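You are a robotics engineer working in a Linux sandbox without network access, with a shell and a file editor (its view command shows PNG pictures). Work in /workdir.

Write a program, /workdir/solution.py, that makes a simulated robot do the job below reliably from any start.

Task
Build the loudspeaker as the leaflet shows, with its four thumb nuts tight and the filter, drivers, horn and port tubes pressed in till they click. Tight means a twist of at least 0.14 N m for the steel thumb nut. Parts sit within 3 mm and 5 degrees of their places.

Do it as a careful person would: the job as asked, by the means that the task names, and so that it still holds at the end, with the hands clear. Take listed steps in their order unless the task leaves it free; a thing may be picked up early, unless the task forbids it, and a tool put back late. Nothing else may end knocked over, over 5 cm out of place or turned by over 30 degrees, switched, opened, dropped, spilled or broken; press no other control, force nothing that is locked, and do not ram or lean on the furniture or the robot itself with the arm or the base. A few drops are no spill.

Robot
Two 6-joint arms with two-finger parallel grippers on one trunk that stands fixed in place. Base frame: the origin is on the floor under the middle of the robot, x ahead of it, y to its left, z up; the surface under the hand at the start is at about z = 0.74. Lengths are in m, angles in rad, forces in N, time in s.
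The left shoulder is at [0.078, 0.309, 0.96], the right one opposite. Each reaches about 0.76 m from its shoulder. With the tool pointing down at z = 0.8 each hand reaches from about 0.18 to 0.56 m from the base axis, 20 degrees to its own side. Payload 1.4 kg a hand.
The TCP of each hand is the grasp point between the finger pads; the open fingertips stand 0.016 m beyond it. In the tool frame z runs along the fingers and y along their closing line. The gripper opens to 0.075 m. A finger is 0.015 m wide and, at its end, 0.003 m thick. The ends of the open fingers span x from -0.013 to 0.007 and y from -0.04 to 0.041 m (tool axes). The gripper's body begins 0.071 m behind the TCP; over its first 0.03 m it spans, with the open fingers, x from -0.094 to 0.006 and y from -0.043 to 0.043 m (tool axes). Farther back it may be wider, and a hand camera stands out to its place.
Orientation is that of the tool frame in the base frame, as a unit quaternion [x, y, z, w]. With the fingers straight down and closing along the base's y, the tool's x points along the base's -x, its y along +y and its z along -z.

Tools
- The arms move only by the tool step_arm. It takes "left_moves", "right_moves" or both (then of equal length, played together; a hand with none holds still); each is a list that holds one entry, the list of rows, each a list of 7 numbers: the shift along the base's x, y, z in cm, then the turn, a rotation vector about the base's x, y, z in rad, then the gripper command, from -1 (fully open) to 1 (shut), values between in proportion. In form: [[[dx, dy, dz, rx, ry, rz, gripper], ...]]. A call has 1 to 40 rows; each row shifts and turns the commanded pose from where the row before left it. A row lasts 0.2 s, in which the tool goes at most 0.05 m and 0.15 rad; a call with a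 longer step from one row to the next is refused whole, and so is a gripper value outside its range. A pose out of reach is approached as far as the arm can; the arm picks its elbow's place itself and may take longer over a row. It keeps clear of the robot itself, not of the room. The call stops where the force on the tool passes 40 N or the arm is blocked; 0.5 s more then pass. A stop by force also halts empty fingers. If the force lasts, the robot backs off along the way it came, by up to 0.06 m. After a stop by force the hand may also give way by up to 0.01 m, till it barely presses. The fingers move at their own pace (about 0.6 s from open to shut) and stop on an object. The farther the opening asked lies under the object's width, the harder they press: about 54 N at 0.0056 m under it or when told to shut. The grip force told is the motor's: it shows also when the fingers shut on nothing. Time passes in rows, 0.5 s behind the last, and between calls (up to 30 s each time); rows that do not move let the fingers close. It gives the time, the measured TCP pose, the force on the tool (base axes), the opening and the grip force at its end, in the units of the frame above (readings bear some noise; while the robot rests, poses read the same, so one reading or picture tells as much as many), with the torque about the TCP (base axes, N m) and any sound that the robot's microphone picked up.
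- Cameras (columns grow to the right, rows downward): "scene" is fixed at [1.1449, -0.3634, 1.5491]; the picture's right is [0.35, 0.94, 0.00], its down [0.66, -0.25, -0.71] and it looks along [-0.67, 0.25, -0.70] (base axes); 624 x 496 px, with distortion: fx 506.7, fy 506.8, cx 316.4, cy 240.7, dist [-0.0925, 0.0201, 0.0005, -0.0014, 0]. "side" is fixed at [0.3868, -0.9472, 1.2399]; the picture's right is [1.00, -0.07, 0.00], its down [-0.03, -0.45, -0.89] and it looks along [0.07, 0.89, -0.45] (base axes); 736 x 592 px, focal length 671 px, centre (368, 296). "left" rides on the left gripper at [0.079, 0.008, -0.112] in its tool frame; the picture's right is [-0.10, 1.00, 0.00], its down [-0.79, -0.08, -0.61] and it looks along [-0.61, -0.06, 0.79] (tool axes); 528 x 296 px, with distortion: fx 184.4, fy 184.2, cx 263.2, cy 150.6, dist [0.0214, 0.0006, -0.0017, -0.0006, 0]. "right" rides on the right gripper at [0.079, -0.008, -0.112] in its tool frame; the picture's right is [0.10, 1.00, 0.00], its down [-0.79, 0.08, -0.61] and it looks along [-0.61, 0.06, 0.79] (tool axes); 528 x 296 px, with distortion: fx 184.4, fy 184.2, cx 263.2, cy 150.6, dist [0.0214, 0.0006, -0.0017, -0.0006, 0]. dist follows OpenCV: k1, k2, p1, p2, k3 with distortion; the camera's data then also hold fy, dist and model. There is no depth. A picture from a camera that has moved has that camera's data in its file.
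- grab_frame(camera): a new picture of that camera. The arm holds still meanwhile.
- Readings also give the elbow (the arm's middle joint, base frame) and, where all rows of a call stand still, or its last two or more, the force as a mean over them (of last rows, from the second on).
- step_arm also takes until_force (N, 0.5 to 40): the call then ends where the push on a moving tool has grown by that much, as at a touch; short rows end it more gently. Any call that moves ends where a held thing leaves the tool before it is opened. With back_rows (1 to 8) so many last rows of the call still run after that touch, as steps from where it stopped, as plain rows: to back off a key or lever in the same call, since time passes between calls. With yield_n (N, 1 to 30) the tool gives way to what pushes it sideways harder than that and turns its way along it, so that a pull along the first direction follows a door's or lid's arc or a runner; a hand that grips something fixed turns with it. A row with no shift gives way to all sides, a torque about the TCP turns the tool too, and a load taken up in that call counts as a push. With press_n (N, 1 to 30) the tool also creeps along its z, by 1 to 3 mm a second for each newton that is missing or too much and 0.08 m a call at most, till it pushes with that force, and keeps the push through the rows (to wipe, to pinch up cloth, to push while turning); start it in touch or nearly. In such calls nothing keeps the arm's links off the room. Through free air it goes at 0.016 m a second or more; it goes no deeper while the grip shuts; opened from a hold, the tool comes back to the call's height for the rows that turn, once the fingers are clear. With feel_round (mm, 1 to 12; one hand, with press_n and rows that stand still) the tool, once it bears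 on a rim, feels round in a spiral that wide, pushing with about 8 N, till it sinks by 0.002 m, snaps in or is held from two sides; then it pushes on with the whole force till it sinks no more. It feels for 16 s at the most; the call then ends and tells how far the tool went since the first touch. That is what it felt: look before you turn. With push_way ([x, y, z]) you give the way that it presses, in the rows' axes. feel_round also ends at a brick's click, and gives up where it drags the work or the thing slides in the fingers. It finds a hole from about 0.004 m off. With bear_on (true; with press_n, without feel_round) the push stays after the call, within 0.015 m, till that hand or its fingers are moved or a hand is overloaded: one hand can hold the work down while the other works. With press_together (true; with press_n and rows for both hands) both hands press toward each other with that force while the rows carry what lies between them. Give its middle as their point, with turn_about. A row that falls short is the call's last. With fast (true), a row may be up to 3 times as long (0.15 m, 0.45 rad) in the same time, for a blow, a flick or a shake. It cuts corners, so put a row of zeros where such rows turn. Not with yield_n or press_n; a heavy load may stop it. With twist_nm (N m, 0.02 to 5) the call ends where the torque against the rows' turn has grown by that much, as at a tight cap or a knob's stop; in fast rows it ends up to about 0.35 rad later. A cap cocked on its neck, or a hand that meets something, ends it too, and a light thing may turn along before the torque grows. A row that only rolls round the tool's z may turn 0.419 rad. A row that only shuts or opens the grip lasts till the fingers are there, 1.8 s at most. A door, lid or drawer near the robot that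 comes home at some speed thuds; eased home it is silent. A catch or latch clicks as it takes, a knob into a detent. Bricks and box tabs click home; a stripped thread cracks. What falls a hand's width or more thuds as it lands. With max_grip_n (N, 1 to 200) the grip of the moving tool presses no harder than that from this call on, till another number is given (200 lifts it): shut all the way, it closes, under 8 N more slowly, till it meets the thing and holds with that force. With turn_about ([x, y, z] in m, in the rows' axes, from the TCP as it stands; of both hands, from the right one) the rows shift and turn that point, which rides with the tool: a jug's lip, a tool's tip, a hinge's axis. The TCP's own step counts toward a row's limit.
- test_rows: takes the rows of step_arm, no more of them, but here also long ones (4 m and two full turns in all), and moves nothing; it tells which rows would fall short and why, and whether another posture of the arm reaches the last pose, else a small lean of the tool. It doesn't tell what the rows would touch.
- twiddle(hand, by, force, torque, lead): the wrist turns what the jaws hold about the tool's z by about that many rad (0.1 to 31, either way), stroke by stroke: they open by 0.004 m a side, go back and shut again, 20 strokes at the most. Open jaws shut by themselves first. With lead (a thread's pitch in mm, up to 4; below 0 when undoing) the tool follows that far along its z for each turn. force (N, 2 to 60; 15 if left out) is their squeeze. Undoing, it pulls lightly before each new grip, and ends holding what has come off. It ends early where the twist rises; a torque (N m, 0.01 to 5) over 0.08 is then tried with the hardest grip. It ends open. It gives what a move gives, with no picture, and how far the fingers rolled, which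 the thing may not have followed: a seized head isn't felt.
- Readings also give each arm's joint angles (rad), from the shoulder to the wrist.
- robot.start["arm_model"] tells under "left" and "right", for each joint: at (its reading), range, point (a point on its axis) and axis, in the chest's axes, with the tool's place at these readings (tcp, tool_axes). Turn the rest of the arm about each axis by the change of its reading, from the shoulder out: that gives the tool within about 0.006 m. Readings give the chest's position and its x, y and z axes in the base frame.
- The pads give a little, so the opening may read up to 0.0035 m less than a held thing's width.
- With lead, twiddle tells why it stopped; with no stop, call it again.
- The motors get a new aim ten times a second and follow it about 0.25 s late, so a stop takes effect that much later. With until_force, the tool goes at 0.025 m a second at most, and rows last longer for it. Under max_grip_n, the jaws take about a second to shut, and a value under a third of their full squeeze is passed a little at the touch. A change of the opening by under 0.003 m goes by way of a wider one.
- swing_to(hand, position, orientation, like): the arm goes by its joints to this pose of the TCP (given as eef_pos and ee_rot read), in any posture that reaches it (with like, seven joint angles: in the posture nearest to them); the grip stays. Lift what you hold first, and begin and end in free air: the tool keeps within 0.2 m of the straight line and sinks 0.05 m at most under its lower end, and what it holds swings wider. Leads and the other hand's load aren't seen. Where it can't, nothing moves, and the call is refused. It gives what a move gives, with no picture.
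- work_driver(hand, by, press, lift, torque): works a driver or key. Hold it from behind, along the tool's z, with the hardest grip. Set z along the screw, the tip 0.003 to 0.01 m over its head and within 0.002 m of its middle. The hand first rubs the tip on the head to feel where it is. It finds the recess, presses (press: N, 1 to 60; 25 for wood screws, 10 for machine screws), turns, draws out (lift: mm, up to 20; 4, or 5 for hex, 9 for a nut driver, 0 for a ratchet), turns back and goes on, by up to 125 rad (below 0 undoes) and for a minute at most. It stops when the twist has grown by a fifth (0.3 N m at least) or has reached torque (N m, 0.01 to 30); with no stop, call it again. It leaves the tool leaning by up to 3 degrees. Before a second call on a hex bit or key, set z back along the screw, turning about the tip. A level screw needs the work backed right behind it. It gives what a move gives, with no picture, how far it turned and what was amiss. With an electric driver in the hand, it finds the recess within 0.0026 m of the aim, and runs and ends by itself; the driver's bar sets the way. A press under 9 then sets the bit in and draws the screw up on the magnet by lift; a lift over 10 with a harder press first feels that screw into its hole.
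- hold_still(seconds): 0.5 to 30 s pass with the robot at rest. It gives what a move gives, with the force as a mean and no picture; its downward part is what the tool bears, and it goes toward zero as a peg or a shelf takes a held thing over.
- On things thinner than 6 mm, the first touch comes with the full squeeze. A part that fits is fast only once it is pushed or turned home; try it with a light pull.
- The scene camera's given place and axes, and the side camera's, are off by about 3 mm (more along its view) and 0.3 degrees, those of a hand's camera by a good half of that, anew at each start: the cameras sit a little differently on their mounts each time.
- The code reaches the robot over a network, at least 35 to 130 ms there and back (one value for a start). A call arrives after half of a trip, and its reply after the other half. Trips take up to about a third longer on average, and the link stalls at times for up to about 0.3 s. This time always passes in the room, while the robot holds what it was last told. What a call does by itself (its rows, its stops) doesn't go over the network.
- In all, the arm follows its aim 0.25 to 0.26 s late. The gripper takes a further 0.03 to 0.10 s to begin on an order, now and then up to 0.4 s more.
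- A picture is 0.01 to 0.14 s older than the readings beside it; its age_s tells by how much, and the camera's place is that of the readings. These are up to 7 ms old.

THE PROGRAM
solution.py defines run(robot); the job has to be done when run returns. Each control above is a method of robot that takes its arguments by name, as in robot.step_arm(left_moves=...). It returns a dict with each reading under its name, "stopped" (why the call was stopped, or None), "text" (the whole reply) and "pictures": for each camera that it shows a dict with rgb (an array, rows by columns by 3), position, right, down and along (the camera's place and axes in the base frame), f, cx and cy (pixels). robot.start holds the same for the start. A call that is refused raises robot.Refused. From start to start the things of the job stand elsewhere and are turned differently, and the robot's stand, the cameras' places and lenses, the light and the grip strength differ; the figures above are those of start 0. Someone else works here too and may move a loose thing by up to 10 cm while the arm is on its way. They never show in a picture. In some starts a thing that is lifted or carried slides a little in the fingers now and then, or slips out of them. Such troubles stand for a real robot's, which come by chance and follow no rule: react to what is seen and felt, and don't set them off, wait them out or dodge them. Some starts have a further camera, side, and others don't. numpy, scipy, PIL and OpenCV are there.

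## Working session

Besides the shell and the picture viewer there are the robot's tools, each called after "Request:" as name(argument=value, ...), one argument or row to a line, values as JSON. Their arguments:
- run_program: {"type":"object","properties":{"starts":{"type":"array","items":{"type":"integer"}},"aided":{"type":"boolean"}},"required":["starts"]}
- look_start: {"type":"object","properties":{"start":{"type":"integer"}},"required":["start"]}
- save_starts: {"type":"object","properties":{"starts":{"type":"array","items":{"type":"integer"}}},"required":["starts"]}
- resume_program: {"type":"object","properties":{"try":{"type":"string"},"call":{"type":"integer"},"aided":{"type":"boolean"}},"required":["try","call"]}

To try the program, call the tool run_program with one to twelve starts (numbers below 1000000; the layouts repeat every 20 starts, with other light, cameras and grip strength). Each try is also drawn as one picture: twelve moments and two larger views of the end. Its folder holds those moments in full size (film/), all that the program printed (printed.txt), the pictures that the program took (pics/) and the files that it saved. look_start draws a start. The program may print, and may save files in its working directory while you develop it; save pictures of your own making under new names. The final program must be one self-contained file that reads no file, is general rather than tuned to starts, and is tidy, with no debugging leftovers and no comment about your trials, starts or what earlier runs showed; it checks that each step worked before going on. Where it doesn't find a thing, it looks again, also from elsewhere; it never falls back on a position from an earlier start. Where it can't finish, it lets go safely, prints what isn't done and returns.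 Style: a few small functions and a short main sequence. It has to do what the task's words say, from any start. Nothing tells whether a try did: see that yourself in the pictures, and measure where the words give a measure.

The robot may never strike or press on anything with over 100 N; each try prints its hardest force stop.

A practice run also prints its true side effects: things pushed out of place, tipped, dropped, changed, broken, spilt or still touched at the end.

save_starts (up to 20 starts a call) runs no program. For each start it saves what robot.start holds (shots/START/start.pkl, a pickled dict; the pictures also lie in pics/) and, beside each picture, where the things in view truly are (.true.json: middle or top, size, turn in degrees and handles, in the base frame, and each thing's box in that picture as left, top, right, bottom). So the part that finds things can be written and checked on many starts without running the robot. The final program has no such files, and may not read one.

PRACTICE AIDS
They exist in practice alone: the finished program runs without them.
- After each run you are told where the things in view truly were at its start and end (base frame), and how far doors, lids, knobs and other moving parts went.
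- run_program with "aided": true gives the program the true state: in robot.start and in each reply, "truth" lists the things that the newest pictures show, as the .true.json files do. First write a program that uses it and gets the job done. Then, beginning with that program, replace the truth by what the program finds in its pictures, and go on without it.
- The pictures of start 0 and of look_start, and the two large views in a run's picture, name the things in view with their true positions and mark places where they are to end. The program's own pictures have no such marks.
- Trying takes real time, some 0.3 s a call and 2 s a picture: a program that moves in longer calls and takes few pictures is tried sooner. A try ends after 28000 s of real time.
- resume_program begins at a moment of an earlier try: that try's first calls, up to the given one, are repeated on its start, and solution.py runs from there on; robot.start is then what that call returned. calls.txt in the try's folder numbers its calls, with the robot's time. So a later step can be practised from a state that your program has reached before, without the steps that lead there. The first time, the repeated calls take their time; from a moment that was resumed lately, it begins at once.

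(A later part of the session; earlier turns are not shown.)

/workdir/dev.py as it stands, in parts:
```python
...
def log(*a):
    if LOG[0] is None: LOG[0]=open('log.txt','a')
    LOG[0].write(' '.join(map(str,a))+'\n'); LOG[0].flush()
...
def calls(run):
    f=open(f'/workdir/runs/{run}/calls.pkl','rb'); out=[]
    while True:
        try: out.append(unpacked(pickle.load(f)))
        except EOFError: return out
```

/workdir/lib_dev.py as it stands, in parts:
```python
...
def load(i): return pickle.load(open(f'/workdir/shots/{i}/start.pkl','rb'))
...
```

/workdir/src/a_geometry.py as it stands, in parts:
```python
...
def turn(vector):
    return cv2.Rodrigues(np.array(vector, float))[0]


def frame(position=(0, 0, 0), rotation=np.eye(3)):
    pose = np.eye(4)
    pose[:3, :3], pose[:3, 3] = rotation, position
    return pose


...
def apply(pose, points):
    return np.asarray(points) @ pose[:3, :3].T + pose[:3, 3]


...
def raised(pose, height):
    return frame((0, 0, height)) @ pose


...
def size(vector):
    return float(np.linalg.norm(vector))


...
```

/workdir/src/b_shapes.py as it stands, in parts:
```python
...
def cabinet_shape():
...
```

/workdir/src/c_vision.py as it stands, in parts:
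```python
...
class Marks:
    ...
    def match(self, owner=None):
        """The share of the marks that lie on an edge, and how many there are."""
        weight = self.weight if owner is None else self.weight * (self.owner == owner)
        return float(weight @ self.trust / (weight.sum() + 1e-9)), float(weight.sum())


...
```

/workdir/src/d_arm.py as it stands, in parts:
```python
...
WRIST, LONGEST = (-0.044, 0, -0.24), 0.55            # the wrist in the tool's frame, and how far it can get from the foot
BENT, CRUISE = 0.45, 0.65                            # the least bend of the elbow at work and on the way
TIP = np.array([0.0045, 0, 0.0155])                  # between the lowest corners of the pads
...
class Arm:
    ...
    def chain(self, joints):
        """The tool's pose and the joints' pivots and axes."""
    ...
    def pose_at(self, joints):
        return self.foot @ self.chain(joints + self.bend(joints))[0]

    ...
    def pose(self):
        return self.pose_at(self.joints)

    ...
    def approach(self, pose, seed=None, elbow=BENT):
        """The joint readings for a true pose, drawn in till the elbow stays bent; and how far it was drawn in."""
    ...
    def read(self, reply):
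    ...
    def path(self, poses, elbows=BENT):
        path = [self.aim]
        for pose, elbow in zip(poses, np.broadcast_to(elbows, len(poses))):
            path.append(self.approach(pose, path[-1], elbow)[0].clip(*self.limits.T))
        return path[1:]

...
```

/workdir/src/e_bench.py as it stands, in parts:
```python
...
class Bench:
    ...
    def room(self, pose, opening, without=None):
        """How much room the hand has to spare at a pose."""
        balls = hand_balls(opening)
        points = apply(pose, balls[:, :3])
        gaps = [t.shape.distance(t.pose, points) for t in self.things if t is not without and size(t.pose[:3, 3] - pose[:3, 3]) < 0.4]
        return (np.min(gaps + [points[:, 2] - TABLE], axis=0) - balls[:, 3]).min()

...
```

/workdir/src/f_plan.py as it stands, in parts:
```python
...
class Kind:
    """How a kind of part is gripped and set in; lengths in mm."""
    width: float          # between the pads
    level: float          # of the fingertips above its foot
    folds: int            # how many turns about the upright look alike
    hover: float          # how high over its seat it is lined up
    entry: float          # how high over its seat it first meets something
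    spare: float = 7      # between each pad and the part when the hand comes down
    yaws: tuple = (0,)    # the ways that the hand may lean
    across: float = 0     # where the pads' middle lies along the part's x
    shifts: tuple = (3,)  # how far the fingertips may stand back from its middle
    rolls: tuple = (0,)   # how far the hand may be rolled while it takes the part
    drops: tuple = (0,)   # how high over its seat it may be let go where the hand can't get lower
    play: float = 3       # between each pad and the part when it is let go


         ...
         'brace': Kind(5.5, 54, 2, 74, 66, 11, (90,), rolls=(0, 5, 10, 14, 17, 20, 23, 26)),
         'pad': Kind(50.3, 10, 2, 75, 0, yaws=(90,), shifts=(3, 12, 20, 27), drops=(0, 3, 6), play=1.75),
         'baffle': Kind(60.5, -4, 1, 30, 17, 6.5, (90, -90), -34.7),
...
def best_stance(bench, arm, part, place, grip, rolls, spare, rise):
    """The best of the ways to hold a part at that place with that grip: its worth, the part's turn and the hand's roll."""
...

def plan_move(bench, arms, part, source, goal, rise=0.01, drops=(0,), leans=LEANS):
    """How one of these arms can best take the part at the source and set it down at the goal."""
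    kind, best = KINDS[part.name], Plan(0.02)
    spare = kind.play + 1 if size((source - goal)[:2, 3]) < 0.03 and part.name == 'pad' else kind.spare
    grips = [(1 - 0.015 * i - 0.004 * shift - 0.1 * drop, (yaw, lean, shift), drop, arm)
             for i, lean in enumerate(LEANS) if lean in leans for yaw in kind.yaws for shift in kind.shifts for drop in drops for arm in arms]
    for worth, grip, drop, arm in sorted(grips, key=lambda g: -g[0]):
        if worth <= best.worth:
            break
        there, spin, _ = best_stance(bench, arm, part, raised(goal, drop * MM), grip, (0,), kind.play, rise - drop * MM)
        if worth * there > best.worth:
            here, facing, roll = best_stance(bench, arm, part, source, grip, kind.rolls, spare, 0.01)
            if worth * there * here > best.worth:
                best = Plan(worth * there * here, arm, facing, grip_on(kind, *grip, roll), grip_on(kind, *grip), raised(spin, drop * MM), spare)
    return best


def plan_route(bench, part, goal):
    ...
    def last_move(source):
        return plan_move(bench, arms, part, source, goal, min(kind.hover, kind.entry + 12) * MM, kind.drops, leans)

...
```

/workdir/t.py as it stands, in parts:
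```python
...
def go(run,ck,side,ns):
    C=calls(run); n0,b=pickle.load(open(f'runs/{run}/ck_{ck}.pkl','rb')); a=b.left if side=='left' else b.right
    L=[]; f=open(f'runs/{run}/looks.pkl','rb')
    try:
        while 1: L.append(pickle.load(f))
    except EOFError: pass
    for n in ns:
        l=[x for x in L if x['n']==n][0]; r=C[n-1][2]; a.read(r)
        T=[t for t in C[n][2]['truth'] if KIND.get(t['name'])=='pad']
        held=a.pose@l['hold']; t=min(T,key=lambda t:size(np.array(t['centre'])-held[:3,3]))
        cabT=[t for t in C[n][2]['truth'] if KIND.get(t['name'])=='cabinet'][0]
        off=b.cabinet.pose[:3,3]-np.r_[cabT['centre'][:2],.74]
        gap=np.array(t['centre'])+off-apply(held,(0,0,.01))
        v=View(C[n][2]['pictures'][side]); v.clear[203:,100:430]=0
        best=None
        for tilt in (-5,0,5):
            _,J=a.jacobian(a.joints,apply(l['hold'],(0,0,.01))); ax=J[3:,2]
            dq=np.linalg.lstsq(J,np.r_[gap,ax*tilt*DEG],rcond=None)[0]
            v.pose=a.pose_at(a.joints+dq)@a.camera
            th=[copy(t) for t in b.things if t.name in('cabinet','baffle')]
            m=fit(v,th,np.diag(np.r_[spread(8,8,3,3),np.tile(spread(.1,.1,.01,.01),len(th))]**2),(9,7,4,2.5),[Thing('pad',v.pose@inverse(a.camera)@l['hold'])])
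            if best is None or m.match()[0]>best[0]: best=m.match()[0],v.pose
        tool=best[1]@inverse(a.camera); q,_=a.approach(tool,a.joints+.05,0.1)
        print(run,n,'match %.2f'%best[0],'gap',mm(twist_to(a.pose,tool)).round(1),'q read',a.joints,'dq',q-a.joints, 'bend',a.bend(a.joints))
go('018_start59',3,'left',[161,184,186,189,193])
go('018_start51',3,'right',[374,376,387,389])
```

```bash
cd /workdir && python3 - <<'E'
s=open('t.py').read()
s=s.replace("""            dq=np.linalg.lstsq(J,np.r_[gap,ax*tilt*DEG],rcond=None)[0]
            v.pose=a.pose_at(a.joints+dq)@a.camera
""","""            c=apply(held,(0,0,.01)); v.pose=frame(c+gap)@frame(rotation=turn(ax*tilt*DEG))@frame(-c)@a.pose@a.camera
""").replace("for tilt in (-5,0,5)","for tilt in (-5,-2.5,0,2.5,5)").replace("[374,376,387,389]","[374,376]")
open('t.py','w').write(s)
E
python3 t.py
```

```text
018_start59 161 match 0.71 gap [-43.1  12.8 -51.5   3.4   8.9   0. ] q read [ 0.367  1.161  0.412  1.168  0.924 -1.272] dq [ 0.006 -0.108  0.394 -0.123  0.001  0.009] bend [-0.005  0.015  0.01   0.077  0.012  0.052]
018_start59 184 match 0.72 gap [-37.   11.  -42.8   2.8   7.4  -0. ] q read [ 0.369  1.156  0.452  1.161  0.924 -1.275] dq [ 0.005 -0.093  0.335 -0.106  0.001  0.007] bend [-0.005  0.015  0.01   0.076  0.012  0.052]
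018_start59 186 match 0.71 gap [-37.7  14.7 -43.    2.8   7.2   0.2] q read [ 0.375  1.156  0.452  1.154  0.925 -1.278] dq [-0.001 -0.114  0.376 -0.128  0.001  0.005] bend [-0.005  0.015  0.01   0.076  0.012  0.052]
018_start59 189 match 0.76 gap [-15.2   5.8  -4.3   0.1  -0.2   0.1] q read [ 0.381  1.141  0.491  1.169  0.948 -1.277] dq [ 0.001 -0.158  0.322 -0.166  0.003  0.002] bend [-0.005  0.015  0.01   0.076  0.012  0.052]
018_start59 193 match 0.78 gap [12.2 -5.5  9.2 -1.1 -1.6  0. ] q read [ 0.642  0.434  1.946  0.196  1.075 -0.858] dq [-0.007  0.006 -0.039  0.004 -0.002 -0.007] bend [-0.005  0.011  0.01   0.077  0.011  0.052]
018_start51 374 match 0.76 gap [-27.  -14.8 -36.7  -3.4   6.   -0.1] q read [ 0.458  1.211  0.445  1.052  1.029 -0.925] dq [-0.001 -0.055  0.231 -0.053  0.006 -0.001] bend [ 0.005 -0.001 -0.001  0.063  0.05   0.001]
018_start51 376 match 0.79 gap [-4.9 -3.7  2.6  0.1 -1.2  0. ] q read [ 0.458  1.221  0.447  1.086  1.029 -0.923] dq [ 0.    -0.122  0.233 -0.129  0.007 -0.003] bend [ 0.005 -0.001 -0.001  0.063  0.05   0.001]
```

```bash
cd /workdir && cat > t.py <<'E'
from dev import *
import re,collections
rows=[];stops=[];FF=[]
for d in sorted(glob.glob('runs/018_start*'))+sorted(glob.glob('runs/016_start*')):
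    if not os.path.exists(d+'/calls.pkl'): continue
    f=open(d+'/calls.pkl','rb'); C=[]
    try:
        while 1:
            c=pickle.load(f); c[2].pop('pictures',None); C.append(c)
    except Exception: pass
    for n,(nm,k,r) in enumerate(C):
        if nm=='step_arm':
            s='left' if 'left_moves' in k else 'right'
            FF.append((r[s+'_joint angles'][3],size(r[s+'_contact_force'][:2])))
            if r['stopped'] and '40 N' in r['stopped'] and r['clock']<700: stops.append((d[5:],n,r[s+'_joint angles'][3],C[n-1][2].get(s+'_joint angles',[0]*4)[3]))
    for l in open(d+'/log.txt'):
        m=re.match(r'\s+#(\d+) look (\w) ([\d.]+)/(\d+) (BAD\S*)?\s*\[([^\]]*)\]',l)
        if m and int(m[1])>30 and int(m[4])>150 and 'clock' in C[int(m[1])-1][2] and C[int(m[1])-1][2]['clock']<700:
            s={'l':'left','r':'right'}[m[2]]; e=C[int(m[1])-1][2][s+'_joint angles'][3]
            rows.append((e,float(m[3]),size(np.array(m[6].split(),float)[:3])))
R=np.array(rows); F=np.array(FF)
for a,b in zip((0,.4,.45,.5,.55,.6,.65,.7,.8,1,1.5),(.4,.45,.5,.55,.6,.65,.7,.8,1,1.5,3)):
    x=R[(R[:,0]>=a)&(R[:,0]<b)]; f=F[(F[:,0]>=a)&(F[:,0]<b),1]
    if len(x): print(a,b,len(x),'bad %.2f'%np.mean(x[:,1]<.55),'moved med %.1f p90 %.1f'%(np.median(x[:,2]),np.percentile(x[:,2],90)),'| F n',len(f),'p50 %.0f p95 %.0f max %.0f'%(np.median(f),np.percentile(f,95),f.max()))
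print(stops)
b=pickle.load(open('runs/018_start59/ck_3.pkl','rb'))[1]; a=b.left
for e in (.2,.25,.3,.33,.36,.4,.45,.5,.55,.6,.65,.7,.8):
    p,piv,_=a.chain(np.array([0,1,e,1,1.57,0])); print(e,'%.1f'%(1000*size((piv[3]-piv[1])[[0,2]])),end='; ')
E
python3 t.py
```

```text
0 0.4 8 bad 0.25 moved med 2.5 p90 9.0 | F n 14 p50 4 p95 14 max 23
0.4 0.45 23 bad 0.39 moved med 1.7 p90 10.8 | F n 31 p50 5 p95 11 max 20
0.45 0.5 28 bad 0.36 moved med 2.0 p90 10.2 | F n 38 p50 4 p95 13 max 29
0.5 0.55 19 bad 0.26 moved med 1.1 p90 10.0 | F n 52 p50 6 p95 33 max 39
0.55 0.6 16 bad 0.00 moved med 1.0 p90 2.3 | F n 44 p50 4 p95 12 max 15
0.6 0.65 23 bad 0.09 moved med 1.3 p90 2.5 | F n 89 p50 4 p95 14 max 15
0.65 0.7 32 bad 0.00 moved med 1.0 p90 2.1 | F n 233 p50 4 p95 13 max 16
0.7 0.8 102 bad 0.03 moved med 0.9 p90 2.1 | F n 590 p50 4 p95 13 max 24
0.8 1 227 bad 0.00 moved med 0.6 p90 1.4 | F n 944 p50 4 p95 12 max 15
1 1.5 229 bad 0.09 moved med 0.7 p90 1.9 | F n 1514 p50 3 p95 9 max 14
1.5 3 418 bad 0.01 moved med 0.5 p90 1.4 | F n 1582 p50 1 p95 4 max 12
[('018_start59', 162, 0.51, 0), ('018_start59', 163, 0.534, 0.51), ('018_start59', 187, 0.541, 0), ('018_start59', 190, 0.51, 0), ('018_start59', 221, 0.504, 0), ('018_start59', 224, 0.504, 0), ('018_start59', 255, 0.525, 0), ('018_start59', 290, 0.518, 0), ('018_start59', 322, 0.524, 0), ('018_start59', 356, 0.522, 0), ('016_start26', 132, 0.518, 0.719), ('016_start29', 267, 1.161, 1.169), ('016_start39', 335, 0.538, 0.503), ('016_start39', 337, 0.476, 0.504)]
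0.2 516.2; 0.25 516.3; 0.3 516.1; 0.33 515.8; 0.36 515.4; 0.4 514.7; 0.45 513.5; 0.5 512.0; 0.55 510.1; 0.6 508.0; 0.65 505.5; 0.7 502.7; 0.8 496.2; 
```

```bash
cd /workdir && cat mock.py; cat feas.py | head -40; cat lib_dev.py
```

```text
"""kinematic stand-in: follows rows exactly, blank pictures; reports least clearance along paths"""
import sys,os
from tracing import *
from lib_dev import load,truth
class Mock:
    Refused=ValueError
    def __init__(s,k):
        s.start=load(k); s.start['truth']=truth(k); s.state={a:b for a,b in s.start.items() if a not in('pictures','truth','arm_model')}; s.state['text']=''
        s.arms={h:Arm(s,h,Belief()) for h in('left','right')}; s.worst={}; s.strokes=0
        for a in s.arms.values(): a.errors[:]=0; a.cmd=a.chain(a.joints)[0]
    def grab_frame(s,camera):
        p=dict(s.start['pictures'][camera]); p['rgb']=p['rgb']*0+100; return {'pictures':{camera:p},'text':''}
    def step_arm(s,left_moves=None,right_moves=None,**k):
        heard=None
        for h,m in(('left',left_moves),('right',right_moves)):
            if not m: continue
            a=s.arms[h]; me=getattr(B[0],h); assert len(m[0])<=40
            if 'twist_nm' in k and me.held.turns>4: 
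                q=a.joints; P=a.chain(q)[0]; s.state.update({h+'_joint angles':np.insert(q,2,0),h+'_eef_pos':P[:3,3],h+'_ee_rot':Rotation.from_matrix(P[:3,:3]).as_quat()})
                return dict(s.state,stopped='twist')
            for r in m[0]:
                a.cmd=nudged(a.cmd,np.r_[np.array(r[:3])/100,r[3:6]]); a.joints,ok=a.approach(a.cmd,a.joints,.3); s.low=min(getattr(s,'low',9),a.joints[2]); s.state['clock']+=.2
                w=(1-r[6])/2*OPEN; w=max(w,KINDS[B[0].focus.name].width*MM) if w==0 else w
                if size(r[:3])>.4 or size(r[3:6])>.06:
                    g=B[0].room(me.pose_at(a.joints),w,getattr(B[0],'focus',None))
                    if g<-.001: s.worst[B[0].robot.n+1]=min(g,s.worst.get(B[0].robot.n+1,0))
            q=a.joints-me.slack-me.strain; P=a.chain(q)[0]; s.state['clock']+=.6
            s.state.update({h+'_joint angles':np.insert(q,2,0),h+'_eef_pos':P[:3,3],h+'_ee_rot':Rotation.from_matrix(P[:3,:3]).as_quat(),h+'_gripper_width':w})
            if me.held and me.held.name not in('nut','pad') and size((inverse(B[0].cabinet.pose@SEAT[0])@me.pose_at(q)@me.hold)[:3,3])<.002: heard='snap' if me.held.name not in('brace','baffle') else None
        return dict(s.state,stopped=None,heard=heard)
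os.makedirs('/tmp/mock',exist_ok=True); os.chdir('/tmp/mock')
if os.path.exists('log.txt'): os.remove('log.txt')
Bench.look=lambda b,a,v=None,focus=None:None; Bench.sight=lambda *a:None; Bench.look_at_held=lambda *a:0; Arm.find_fingers=lambda *a:0
for k in map(int,sys.argv[1:]):
    m=Mock(k); spy=Spy(m); b=Bench(spy); from_truth(b,truth(k)); c=b.named('cabinet')[0]; b.cabinet.pose=c.pose; b.forget(c); b.put(b.cabinet,ROUGH); b.stand=raised(b.named('baffle')[0].pose,-.016)
    for arm in b.arms[::-1]:
        b.use(arm); arm.travel(flat(*arm.pivots[0, :2], 0, -arm.outward * np.pi / 3) @ grip_pose((0.24, 0, 0.98), 0, 0))
    for arm,pose in lookouts(b): b.use(arm); arm.travel(pose)
    if m.worst: print(k,'survey',m.worst)
    for name,seat in LEAFLET:
        m.worst={}
        try: dev.fit_part(b,name,seat)
        except Trouble as e: print(k,name,e); traceback.print_exc(limit=-4); break
        if m.worst: print(k,name,{a:round(v*1e3) for a,v in m.worst.items()})
    dev.withdraw(b)
    print(k,'calls',spy.n,'clock %.0f'%m.state['clock'],'least elbow %.2f'%m.low)
from dev import *
from lib_dev import load,truth
import sys
SE={'filter':[flat(0,0,.012)],'brace':[flat(0,y,.012,np.pi/2) for y in (.032,-.032)],'pad':[flat(0,y,.012) for y in (.106,-.106)],'baffle':[flat(0,0,.078)],
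'nut':[flat(x,y,.087) for x,y in ((-.046,-.181),(.046,.181),(.046,-.181),(-.046,.181))],'driver':[flat(.016,y,.051) for y in (-.125,-.063,.063,.125)],'horn':[flat(.016,0,.051)],'port':[flat(-.036,y,.051) for y in (-.094,.094)]}
lean=lambda G:round(np.degrees(np.arccos(min(1,-G[2,2]))))
def el(a,P): q=a.solve(P); return -1 if q is None else (q+a.bend(q))[2]
def desc(p): return '%s%.2f/%d(%.2f,%.2f)'%(p.arm.side[0],p.worth,lean(p.grip),el(p.arm,part.pose@p.facing@p.take),el(p.arm,(cab.pose@seat if spot is None else spot)@p.spin@p.grip))+('/r%d'%round(np.degrees(abs(np.arcsin(p.take[2,1])))) if abs(p.take[2,1])>.01 else '')+('/d%d'%(p.spin[2,3]*1e3) if p.spin[2,3] else '')
for s in map(int,sys.argv[1:]):
    r=type('R',(),{})(); r.start=load(s); b=Bench(r); from_truth(b,truth(s)); cab=b.named('cabinet')[0]; cab.shape=cabinet_shape(); b.stand=raised(b.named('baffle')[0].pose,-.016); t0=time.time()
    out=f'{s} cab {np.round(cab.pose[:2,3]*1e3)} {yaw_of(cab.pose)/DEG:.0f}: '
    for name,seats in SE.items():
        out+='\n   '+name if name in('filter','nut','driver') else ' | '+name
        for part,seat in zip(sorted(b.named(name),key=lambda t:t.pose[0,3]),seats):
            out+=' '
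            try:
              for k in range(3):
                p,spot=plan_route(b,part,cab.pose@seat); out+=desc(p)
                if spot is None: break
                part.pose=spot@p.spin; out+='>'
              if name=='nut': G,run=plan_strokes(b,p.arm,part,cab.pose@seat); out+="[%d:%d]"%(G,round((run[0]-run[-1])/DEG))
            except Trouble as e: out+='FAIL'
            b.things.remove(part); cab.shape.fitted.append((part.shape,seat))
    print(out,'  %.1fs'%(time.time()-t0))
import pickle, json, numpy as np, cv2
from PIL import Image
def load(i): return pickle.load(open(f'/workdir/shots/{i}/start.pkl','rb'))
def truth(i):
    out=[]
    import glob
    for f in sorted(glob.glob(f'/workdir/shots/{i}/pics/*.true.json')):
        for t in json.load(open(f))['things']:
            if not any(o['name']==t['name'] and o['centre']==t['centre'] for o in out): out.append(t)
    return out
def up(img,k): return cv2.resize(img,None,fx=k,fy=k,interpolation=cv2.INTER_CUBIC)
def save(n,img): Image.fromarray(img).save(f'/workdir/v/{n}.png')
def pics(run):
    L=pickle.load(open(f'/workdir/runs/{run}/log.pkl','rb'))
    return L[0][2],[(k['camera'],r['pictures'][k['camera']],r['state']) for n,k,r in L if n=='grab_frame']
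def grid(ims,cols):
    ims=list(ims)
    H=max(i.shape[0] for i in ims); W=max(i.shape[1] for i in ims)
    ims=[np.pad(i,((0,H-i.shape[0]),(0,W-i.shape[1]),(0,0))) for i in ims]
    while len(ims)%cols: ims.append(ims[0]*0)
    return np.vstack([np.hstack(ims[j:j+cols]) for j in range(0,len(ims),cols)])
def lab(im,t):
    im=im.copy(); cv2.putText(im,str(t),(4,16),0,0.55,(255,255,0),1); return im
def Kmat(p): return np.array([[p['f'],0,p['cx']],[0,p.get('fy',p['f']),p['cy']],[0,0,1]])
def undist(p):
    return cv2.undistort(p['rgb'],Kmat(p),np.array(p['dist'],float)) if 'dist' in p else p['rgb']
def ray(p,uv):
    uv=np.atleast_2d(np.array(uv,float))
    n=cv2.undistortPoints(uv[:,None],Kmat(p),np.array(p.get('dist',[0]*5),float))[:,0]
    return n[:,:1]*p['right']+n[:,1:]*p['down']+p['along']
def proj(p,X):
    R=np.array([p['right'],p['down'],p['along']]); c=(np.atleast_2d(X)-p['position'])@R.T
    x,y=c[:,0]/c[:,2],c[:,1]/c[:,2]; k1,k2,p1,p2,k3=p.get('dist',[0]*5); r=x*x+y*y; g=1+k1*r+k2*r*r
    return np.c_[p['f']*(x*g+2*p1*x*y+p2*(r+2*x*x))+p['cx'],p.get('fy',p['f'])*(y*g+p1*(r+2*y*y)+2*p2*x*y)+p['cy']]
def tri(obs):
    A=np.zeros((3,3)); b=np.zeros(3)
    for p,uv in obs:
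        d=ray(p,uv)[0]; d/=np.linalg.norm(d); M=np.eye(3)-np.outer(d,d); A+=M; b+=M@p['position']
    return np.linalg.solve(A,b)
def onz(p,uv,z):
    d=ray(p,uv); return p['position']+d*((z-p['position'][2])/d[:,2:])
```

```bash
cd /workdir && cp -r src old/src_018 && python3 - <<'E'
import re
def sub(f,a,b):
    s=open(f).read(); assert s.count(a)==1,(f,a,s.count(a)); open(f,'w').write(s.replace(a,b))
open('ed.py','w').write('''def sub(f,a,b):
    f='/workdir/'+(f if '.py' in f else __import__('glob').glob('src/'+f+'_*.py')[0])
    s=open(f).read(); assert s.count(a)==1,(f,a,s.count(a)); open(f,'w').write(s.replace(a,b))
''')
from ed import sub
sub('d','BENT, CRUISE = 0.45, 0.65 ','BENT, CRUISE = 0.62, 0.75 ')
sub('f',"    drops: tuple = (0,)   # how high over its seat it may be let go where the hand can't get lower\n","    tilts: tuple = (0,)   # how far it may be tilted toward the robot as it is laid down\n")
sub('f',"drops=(0, 3, 6)","tilts=(0, 2, 4, 6, 8)")
sub('f',"rise=0.01, drops=(0,), leans","rise=0.01, tilts=(0,), leans")
sub('f',"""0.004 * shift - 0.1 * drop, (yaw, lean, shift), drop, arm)""","""0.004 * shift - 0.03 * tilt, (yaw, lean, shift), tilt, arm)""")
sub('f',"for drop in drops for arm","for tilt in tilts for arm")
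sub('f',"for worth, grip, drop, arm in","for worth, grip, tilt, arm in")
sub('f',"""        there, spin, _ = best_stance(bench, arm, part, raised(goal, drop * MM), grip, (0,), kind.play, rise - drop * MM)
""","""        landing = frame((0, 0, 0.45 * kind.width * MM * np.sin(tilt * DEG)), turn((0, -tilt * DEG, 0)))
        there, spin, _ = best_stance(bench, arm, part, goal @ landing, grip, (0,), kind.play, rise)
""")
sub('f',"raised(spin, drop * MM), spare)","landing @ spin, spare)")
sub('f',"kind.drops, leans","kind.tilts, leans")
sub('feas.py',"'/d%d'%(p.spin[2,3]*1e3) if p.spin[2,3]","'/t%.0f/room%.1f/hov%.0f'%(np.degrees(np.arccos(p.spin[2,2])),1e3*b.room(cab.pose@seat@p.spin@p.grip,.0538,part),1e3*p.arm.approach(raised(cab.pose@seat@p.spin@p.grip,.075))[1]) if name=='pad' and spot is None")
sub('feas.py',"cab.shape=cabinet_shape();","cab.shape=cabinet_shape(); b.cabinet=cab;")
E
python3 feas.py 0 1 2 3 4 5 6 7 8 9 > f1.txt & python3 feas.py 10 11 12 13 14 15 16 17 18 19 > f2.txt; wait; cat f1.txt f2.txt | grep -E "cab|filter" | sed -E 's/ \| baffle.*//; s/filter.*\| brace/brace/' | paste - - | cut -c1-260; grep -c FAIL f1.txt f2.txt
```

```text
0 cab [557. -80.] -4: 	   brace r0.57/31(0.91,1.10)/r14 r0.37/23(0.95,1.12)/r26 | pad r0.88/12(1.51,1.39)>r0.15/40(1.90,0.68)/t0/room0.9/hov9 r0.84/12(0.88,0.95)/t0/room5.9/hov0
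1 cab [545. -83.] 0: 	   brace r0.58/27(0.89,1.11)/r14 r0.37/23(0.95,1.21)/r26 | pad r0.88/12(1.51,1.40)>l0.70/34(1.82,0.84)/t0/room1.8/hov0 r0.83/12(0.88,1.00)/t0/room5.9/hov0
2 cab [543. -75.] -4: 	   brace r0.56/31(0.90,1.18)/r14 r0.37/23(0.95,1.21)/r26 | pad r0.88/12(1.51,1.46)>r0.51/37(1.93,0.80)/t0/room1.7/hov2 r0.84/12(0.88,1.08)/t0/room5.9/hov0
3 cab [544. -78.] -3: 	   brace r0.57/31(0.90,1.20)/r14 r0.37/23(0.95,1.21)/r26 | pad r0.87/12(1.51,1.69)>l0.59/37(1.74,0.82)/t0/room1.7/hov1 r0.84/12(0.88,1.06)/t0/room5.9/hov0
4 cab [559. -70.] 5: 	   brace r0.57/31(0.91,1.14)/r14 r0.36/27(0.96,1.21)/r26 | pad r0.87/12(1.51,1.50)>l0.80/31(1.81,0.91)/t0/room2.0/hov0 r0.69/23(0.93,0.87)/t2/room2.4/hov0
5 cab [543. -70.] -3: 	   brace r0.56/31(0.91,1.17)/r14 r0.37/23(0.95,1.19)/r26 | pad r0.87/12(1.51,1.54)>l0.66/37(1.87,0.84)/t0/room1.7/hov0 r0.84/12(0.88,1.05)/t0/room5.9/hov0
6 cab [553. -68.] -1: 	   brace r0.57/31(0.91,1.11)/r14 r0.37/23(0.95,1.10)/r26 | pad r0.88/12(1.51,1.43)>l0.63/37(1.88,0.85)/t0/room1.7/hov0 r0.84/12(0.88,0.90)/t0/room5.9/hov0
7 cab [541. -73.] 0: 	   brace r0.58/27(0.94,1.09)/r14 r0.39/31(0.87,1.46)/r23 | pad r0.88/12(1.53,1.46)>l0.79/31(1.82,0.90)/t0/room2.0/hov0 r0.84/12(0.92,1.02)/t0/room5.9/hov0
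8 cab [542. -73.] 0: 	   brace r0.58/27(0.89,1.09)/r14 r0.37/23(0.95,1.21)/r26 | pad r0.87/12(1.51,1.42)>l0.79/31(1.81,0.89)/t0/room2.0/hov0 r0.83/12(0.88,1.01)/t0/room5.9/hov0
9 cab [550. -80.] 0: 	   brace r0.57/31(0.91,1.20)/r14 r0.37/23(0.95,1.17)/r26 | pad r0.88/12(1.51,1.46)>l0.66/37(1.89,0.86)/t0/room1.7/hov0 r0.83/12(0.88,0.94)/t0/room5.9/hov0
10 cab [562. -83.] 8: 	   brace r0.57/31(0.95,1.21)/r14 r0.38/27(0.86,1.22)/r23 | pad r0.87/12(1.54,1.46)>l0.84/31(1.80,0.89)/t0/room2.0/hov0 r0.54/6(0.91,0.84)/t4/room2.2/hov1
11 cab [554. -75.] -5: 	   brace r0.56/31(0.91,1.09)/r14 r0.37/23(0.96,1.12)/r26 | pad r0.88/12(1.52,1.47)>r0.24/40(1.95,0.71)/t0/room0.9/hov7 r0.84/12(0.89,0.99)/t0/room5.9/hov0
12 cab [547. -82.] 3: 	   brace r0.58/27(0.89,1.12)/r14 r0.37/23(0.95,1.20)/r26 | pad r0.88/12(1.51,1.46)>l0.83/31(1.80,0.88)/t0/room2.0/hov0 r0.83/12(0.88,0.91)/t0/room5.9/hov0
13 cab [536. -74.] -2: 	   brace r0.57/27(0.89,1.12)/r14 r0.37/23(0.95,1.25)/r26 | pad r0.88/12(1.51,1.46)>l0.76/31(1.85,0.90)/t0/room2.0/hov0 r0.84/12(0.88,1.10)/t0/room5.9/hov0
14 cab [546. -76.] -5: 	   brace r0.56/31(0.90,1.15)/r14 r0.37/23(0.95,1.19)/r26 | pad r0.88/12(1.51,1.51)>r0.43/37(1.97,0.77)/t0/room1.7/hov4 r0.84/12(0.88,1.07)/t0/room5.9/hov0
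15 cab [556. -77.] 7: 	   brace r0.57/31(0.90,1.21)/r14 r0.37/23(0.95,1.10)/r26 | pad r0.88/12(1.51,1.46)>l0.83/31(1.80,0.95)/t0/room2.0/hov0 r0.67/6(0.89,0.88)/t4/room2.2/hov0
16 cab [550. -82.] 1: 	   brace r0.57/31(0.90,1.22)/r14 r0.37/23(0.95,1.17)/r26 | pad r0.87/12(1.51,1.46)>l0.70/34(1.84,0.87)/t0/room1.8/hov0 r0.83/12(0.88,0.92)/t0/room5.9/hov0
17 cab [553. -76.] -2: 	   brace r0.57/31(0.90,1.14)/r14 r0.37/23(0.95,1.13)/r26 | pad r0.87/12(1.51,1.69)>l0.39/37(1.76,0.76)/t0/room1.7/hov6 r0.84/12(0.88,0.94)/t0/room5.9/hov0
18 cab [559. -83.] -7: 	   brace r0.55/34(0.91,1.16)/r14 r0.37/23(0.95,1.11)/r26 | pad r0.88/12(1.51,1.46)>r0.19/40(1.95,0.69)/t0/room0.9/hov8 r0.84/12(0.88,1.00)/t0/room5.9/hov0
19 cab [563. -69.] -5: 	   brace r0.55/34(0.91,1.09)/r14 r0.36/27(0.96,1.17)/r26 | pad FAIL r0.83/18(0.92,0.97)/t0/room5.1/hov0
f1.txt:0
f2.txt:1
```

```bash
cd /workdir && python3 - <<'E'
from ed import sub
sub('f',"    tilts: tuple = (0,)   # how far it may be tilted toward the robot as it is laid down\n","    landings: tuple = ((0, 0),)   # where reach is short: how far it may be tilted, and how high it may be let go\n")
sub('f',"tilts=(0, 2, 4, 6, 8), play=1.75)","play=1.75,\n                     landings=((0, 0), (2, 0), (4, 0), (0, 3), (2, 3), (2, 6), (4, 6), (4, 9)))")
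sub('f',"rise=0.01, tilts=(0,), leans","rise=0.01, landings=Kind.landings, leans")
sub('f',"""0.03 * tilt, (yaw, lean, shift), tilt, arm)""","""0.03 * tilt - 0.04 * drop, (yaw, lean, shift), tilt, drop, arm)""")
sub('f',"for tilt in tilts for arm","\n             for tilt, drop in landings for arm")
sub('f',"for worth, grip, tilt, arm in","for worth, grip, tilt, drop, arm in")
sub('f',"0.45 * kind.width * MM * np.sin(tilt * DEG))","(drop + 0.45 * kind.width * tilt * DEG) * MM)")
sub('f',"kind.play, rise)","kind.play, rise - drop * MM)")
sub('f',"kind.tilts, leans","kind.landings, leans")
sub('f',"kind.shifts \n","kind.shifts\n")
sub('feas.py',"'/t%.0f/room%.1f/hov%.0f'%(np.degrees(np.arccos(p.spin[2,2])),","'/t%.0f/d%.0f/room%.1f/hov%.0f'%(np.degrees(np.arccos(p.spin[2,2])),p.spin[2,3]*1e3,")
sub('feas.py',"@p.spin@p.grip,.075)","@p.spin@p.grip,.075-p.spin[2,3])")
E
python3 feas.py 0 1 2 3 4 5 6 7 8 9 > f1.txt & python3 feas.py 10 11 12 13 14 15 16 17 18 19 > f2.txt; wait; cat f1.txt f2.txt | grep -E "cab|filter" | sed -E 's/ \| baffle.*//; s/filter.*\| pad//' | paste - - | cut -c1-260; grep -c FAIL f1.txt f2.txt; grep -A3 -E "^(0|10|19) cab" f1.txt f2.txt | grep -E "nut|driver" | cut -c1-330
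```

```text
0 cab [557. -80.] -4: 	    r0.88/12(1.51,1.39)>r0.26/40(1.91,0.73)/t0/d3/room1.8/hov5 r0.84/12(0.88,0.95)/t0/d0/room5.9/hov0
1 cab [545. -83.] 0: 	    r0.88/12(1.51,1.40)>l0.70/34(1.82,0.84)/t0/d0/room1.8/hov0 r0.83/12(0.88,1.00)/t0/d0/room5.9/hov0
2 cab [543. -75.] -4: 	    r0.88/12(1.51,1.46)>r0.56/40(1.97,0.89)/t0/d3/room1.8/hov0 r0.84/12(0.88,1.08)/t0/d0/room5.9/hov0
3 cab [544. -78.] -3: 	    r0.87/12(1.51,1.69)>l0.60/40(1.76,0.84)/t0/d3/room1.8/hov0 r0.84/12(0.88,1.06)/t0/d0/room5.9/hov0
4 cab [559. -70.] 5: 	    r0.87/12(1.51,1.50)>l0.80/31(1.81,0.91)/t0/d0/room2.0/hov0 r0.69/23(0.93,0.87)/t2/d1/room2.4/hov0
5 cab [543. -70.] -3: 	    r0.87/12(1.51,1.54)>l0.66/37(1.87,0.84)/t0/d0/room1.7/hov0 r0.84/12(0.88,1.05)/t0/d0/room5.9/hov0
6 cab [553. -68.] -1: 	    r0.88/12(1.51,1.43)>l0.63/37(1.88,0.85)/t0/d0/room1.7/hov0 r0.84/12(0.88,0.90)/t0/d0/room5.9/hov0
7 cab [541. -73.] 0: 	    r0.88/12(1.53,1.46)>l0.79/31(1.82,0.90)/t0/d0/room2.0/hov0 r0.84/12(0.92,1.02)/t0/d0/room5.9/hov0
8 cab [542. -73.] 0: 	    r0.87/12(1.51,1.42)>l0.79/31(1.81,0.89)/t0/d0/room2.0/hov0 r0.83/12(0.88,1.01)/t0/d0/room5.9/hov0
9 cab [550. -80.] 0: 	    r0.88/12(1.51,1.46)>l0.66/37(1.89,0.86)/t0/d0/room1.7/hov0 r0.83/12(0.88,0.94)/t0/d0/room5.9/hov0
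10 cab [562. -83.] 8: 	    r0.87/12(1.54,1.46)>l0.84/31(1.80,0.89)/t0/d0/room2.0/hov0 r0.54/6(0.91,0.84)/t4/d2/room2.2/hov1
11 cab [554. -75.] -5: 	    r0.88/12(1.52,1.47)>r0.34/40(1.97,0.76)/t0/d3/room1.8/hov3 r0.84/12(0.89,0.99)/t0/d0/room5.9/hov0
12 cab [547. -82.] 3: 	    r0.88/12(1.51,1.46)>l0.83/31(1.80,0.88)/t0/d0/room2.0/hov0 r0.83/12(0.88,0.91)/t0/d0/room5.9/hov0
13 cab [536. -74.] -2: 	    r0.88/12(1.51,1.46)>l0.76/31(1.85,0.90)/t0/d0/room2.0/hov0 r0.84/12(0.88,1.10)/t0/d0/room5.9/hov0
14 cab [546. -76.] -5: 	    r0.88/12(1.51,1.51)>r0.56/40(2.01,0.86)/t0/d3/room1.8/hov0 r0.84/12(0.88,1.07)/t0/d0/room5.9/hov0
15 cab [556. -77.] 7: 	    r0.88/12(1.51,1.46)>l0.83/31(1.80,0.95)/t0/d0/room2.0/hov0 r0.67/6(0.89,0.88)/t4/d2/room2.2/hov0
16 cab [550. -82.] 1: 	    r0.87/12(1.51,1.46)>l0.70/34(1.84,0.87)/t0/d0/room1.8/hov0 r0.83/12(0.88,0.92)/t0/d0/room5.9/hov0
17 cab [553. -76.] -2: 	    r0.87/12(1.51,1.69)>l0.49/40(1.81,0.81)/t0/d3/room1.8/hov0 r0.84/12(0.88,0.94)/t0/d0/room5.9/hov0
18 cab [559. -83.] -7: 	    r0.88/12(1.51,1.46)>r0.30/40(1.97,0.75)/t0/d3/room1.8/hov4 r0.84/12(0.88,1.00)/t0/d0/room5.9/hov0
19 cab [563. -69.] -5: 	    r0.87/12(1.51,1.69)>l0.11/37(1.74,0.70)/t4/d11/room0.7/hov9 r0.83/18(0.92,0.97)/t0/d0/room5.1/hov0
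f1.txt:0
f2.txt:0
f1.txt-   nut r0.99/12(1.97,1.40)[12:180] r0.99/12(1.93,1.45)>l0.87/37(2.07,1.14)[37:80] r0.91/27(2.20,1.25)[27:120] r0.98/12(1.75,1.45)>l0.94/23(1.75,1.32)[23:160]
f1.txt-   driver r0.84/43(1.00,1.83) l0.99/12(1.78,1.40)>r0.94/23(1.72,1.09) l0.87/37(1.83,0.99) l0.88/34(1.81,1.10) | horn l0.88/31(1.00,1.78)>r0.86/31(1.77,1.10) | port l0.90/31(1.02,1.91)>r0.89/12(1.41,1.17) l0.84/31(0.89,1.28)   28.6s
f2.txt-   nut r0.99/12(1.89,1.07)[12:180] r0.98/12(1.78,1.51)>l0.88/34(2.06,1.29)[34:100] r0.87/37(2.50,1.28)[37:100] r0.99/12(1.95,1.51)>l0.99/12(1.51,1.10)[12:180]
f2.txt-   driver l0.99/12(1.70,1.47)>r0.91/27(1.87,1.15) r0.85/40(0.87,1.53) l0.87/37(1.81,1.06) l0.90/31(1.57,1.15) | horn l0.86/34(0.97,1.87)>r0.87/31(1.82,1.12) | port l0.90/31(0.90,1.97)>r0.89/18(1.65,1.21) l0.82/37(0.97,1.51)   20.8s
f2.txt-   nut r0.99/12(1.97,1.37)[12:180] r0.99/12(1.93,1.51)>l0.87/37(2.12,1.09)[37:60] r0.90/31(2.28,1.36)[31:120] r0.98/12(1.75,1.51)>l0.97/18(1.68,1.09)[18:140]
f2.txt-   driver r0.84/43(1.00,1.80) l0.99/12(1.78,1.47)>r0.94/23(1.78,1.01) l0.85/40(1.90,1.11) l0.88/34(1.81,1.08) | horn l0.87/31(1.00,1.82)>r0.85/34(1.87,1.10) | port l0.90/31(1.02,1.97)>r0.89/12(1.48,1.10) l0.84/31(0.89,1.27)   21.5s
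```

```bash
cd /workdir && grep -B7 -A3 -m1 "PRINT" runs/018_start53/log.txt | cut -c1-200; echo; grep -B9 -A12 -m1 "PRINT" runs/018_start59/log.txt | cut -c1-200; for s in 50 53 56 58 60 65; do echo $s $(grep -c STRAY runs/018_start$s/log.txt) $(grep -E "^== checkpoint" runs/018_start$s/log.txt | awk '{print $7}'); done
```

```text
  #128 look r 0.75/1007  [0.0 -0.1 -0.1 -0.0 -0.0 0.1] bra 0.63/105
#128 t=207 SET brace seen [-0.0 -1.8 1.3 -0.6] T[-1.0 -0.2 0.0 0.0 0.0] 
== checkpoint 3 at call 128 t=207.7
#128 t=207 TAKE pad right worth 0.88 lean 12 drop 0 [485.2 -368.6 748.4]
  #130 look r 0.62/598  [1.9 -2.3 -0.5 0.2 -0.2 -1.0] pad 0.25/171
  #132 look r 0.62/602  [0.2 0.3 -0.1 -0.1 0.0 0.0] pad 0.25/171
  #134 look r 0.62/616  [0.1 0.2 0.1 -0.0 -0.1 0.0] pad 0.22/170
PRINT Trying again: the pad is not where it was.
#135 t=219 TROUBLE dev.Trouble: the pad is not where it was < sight < grasp < move_part < fit_part
  #138 look r 0.73/1189  [-1.0 -0.8 0.9 -0.2 0.0 -0.1] 
  #140 look r 0.77/506  [-0.2 -0.1 -0.3 -0.1 -0.0 -0.4] 

  #42 let go at [0.2 0.1 0.4] T[0.0 0.0 0.0 -1.0 0.0] w35.4 F[-2.1 -2.3 -2.2] Mz0.00
  #45 look r 0.79/801  [1.4 -0.8 0.4 0.0 -0.1 -0.1] 
#45 t=65 SET filter seen [-0.3 0.1 1.8 -0.4] T[0.0 0.0 0.0 -1.0 0.0] fast
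== checkpoint 1 at call 45 t=65.5
#45 t=65 TAKE brace right worth 0.63 lean 34 drop 0 [614.5 -407.8 747.9]
  #47 look r 0.77/616  [0.6 -0.3 0.2 0.0 -0.2 0.2] bra 0.75/139
  #49 look r 0.76/667  [0.0 -1.6 -0.6 -0.0 -0.1 -0.1] bra 0.73/148
  #52 taken [0.3 1.1 -0.1] w5.5 F[-0.6 -0.2 0.3] Mz0.00 tilt 7
  #53 t=79.6 step_arm {} stopped=stopped in row 9 (right hand): the held thing left the tool; the commanded pose is now the measured one | stopped in row 9 (right hand): the held thing left the tool; 
PRINT Trying again: the brace is not in the fingers.
#53 t=79 TROUBLE dev.Trouble: the brace is not in the fingers < check_grip < follow < lift < move_part < fit_part
  #53 let go at [-358.0 -101.3 28.4] T[-358.5 -88.8 -4.0 -85.0 0.0] w0.2 F[4.1 -1.1 0.1] Mz0.05
  #57 look r 0.77/760  [0.3 0.7 -0.2 0.0 -0.1 0.0] 
  #59 look r 0.72/247  [0.5 -0.5 -0.5 -0.1 -0.1 -0.1] 
  guess 0.72 [614.5 -403.7 747.8]
#59 t=90 FOUND brace [614.5 -403.7 747.8] was [623.3 -404.9 780.3] true [623.0 -402.0 748.0 0.0]
#59 t=90 TAKE brace right worth 0.57 lean 31 drop 0 [614.5 -403.7 747.8]
  #61 look r 0.79/642  [0.2 -0.6 0.1 -0.0 -0.0 0.1] bra 0.78/144
  #63 look r 0.75/670  [-0.0 -0.5 0.3 0.0 -0.0 0.0] bra 0.74/156
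  #65 taken [-0.6 -1.0 -0.1] w5.9 F[0.0 0.6 1.7] Mz0.02 tilt 7
  #69 look r 0.79/1548  [0.4 -0.6 -0.1 -0.1 0.0 0.0] 
    #72 r1.0 f1.5 [-100.6 175.6 24.1] T[-99.3 172.8 21.0 5.0 0.0] w5.4 F[-0.5 0.6 4.0] Mz-0.04
50 0 t=35.1 t=67.8 t=119.8 t=175.6 t=235.5
53 0 t=36.3 t=71.1 t=129.2 t=207.7 t=287.4 t=321.4
56 1 t=51.1 t=80.7 t=138.7 t=195.5 t=257.8 t=292.7
58 2 t=36.4 t=75.4 t=224.2 t=283.3 t=340.2 t=373.8
60 0 t=36.8 t=130.2 t=187.5 t=245.5 t=299.1 t=336.0
65 0 t=36.5 t=68.8 t=139.1 t=195.0 t=259.9 t=293.1
```

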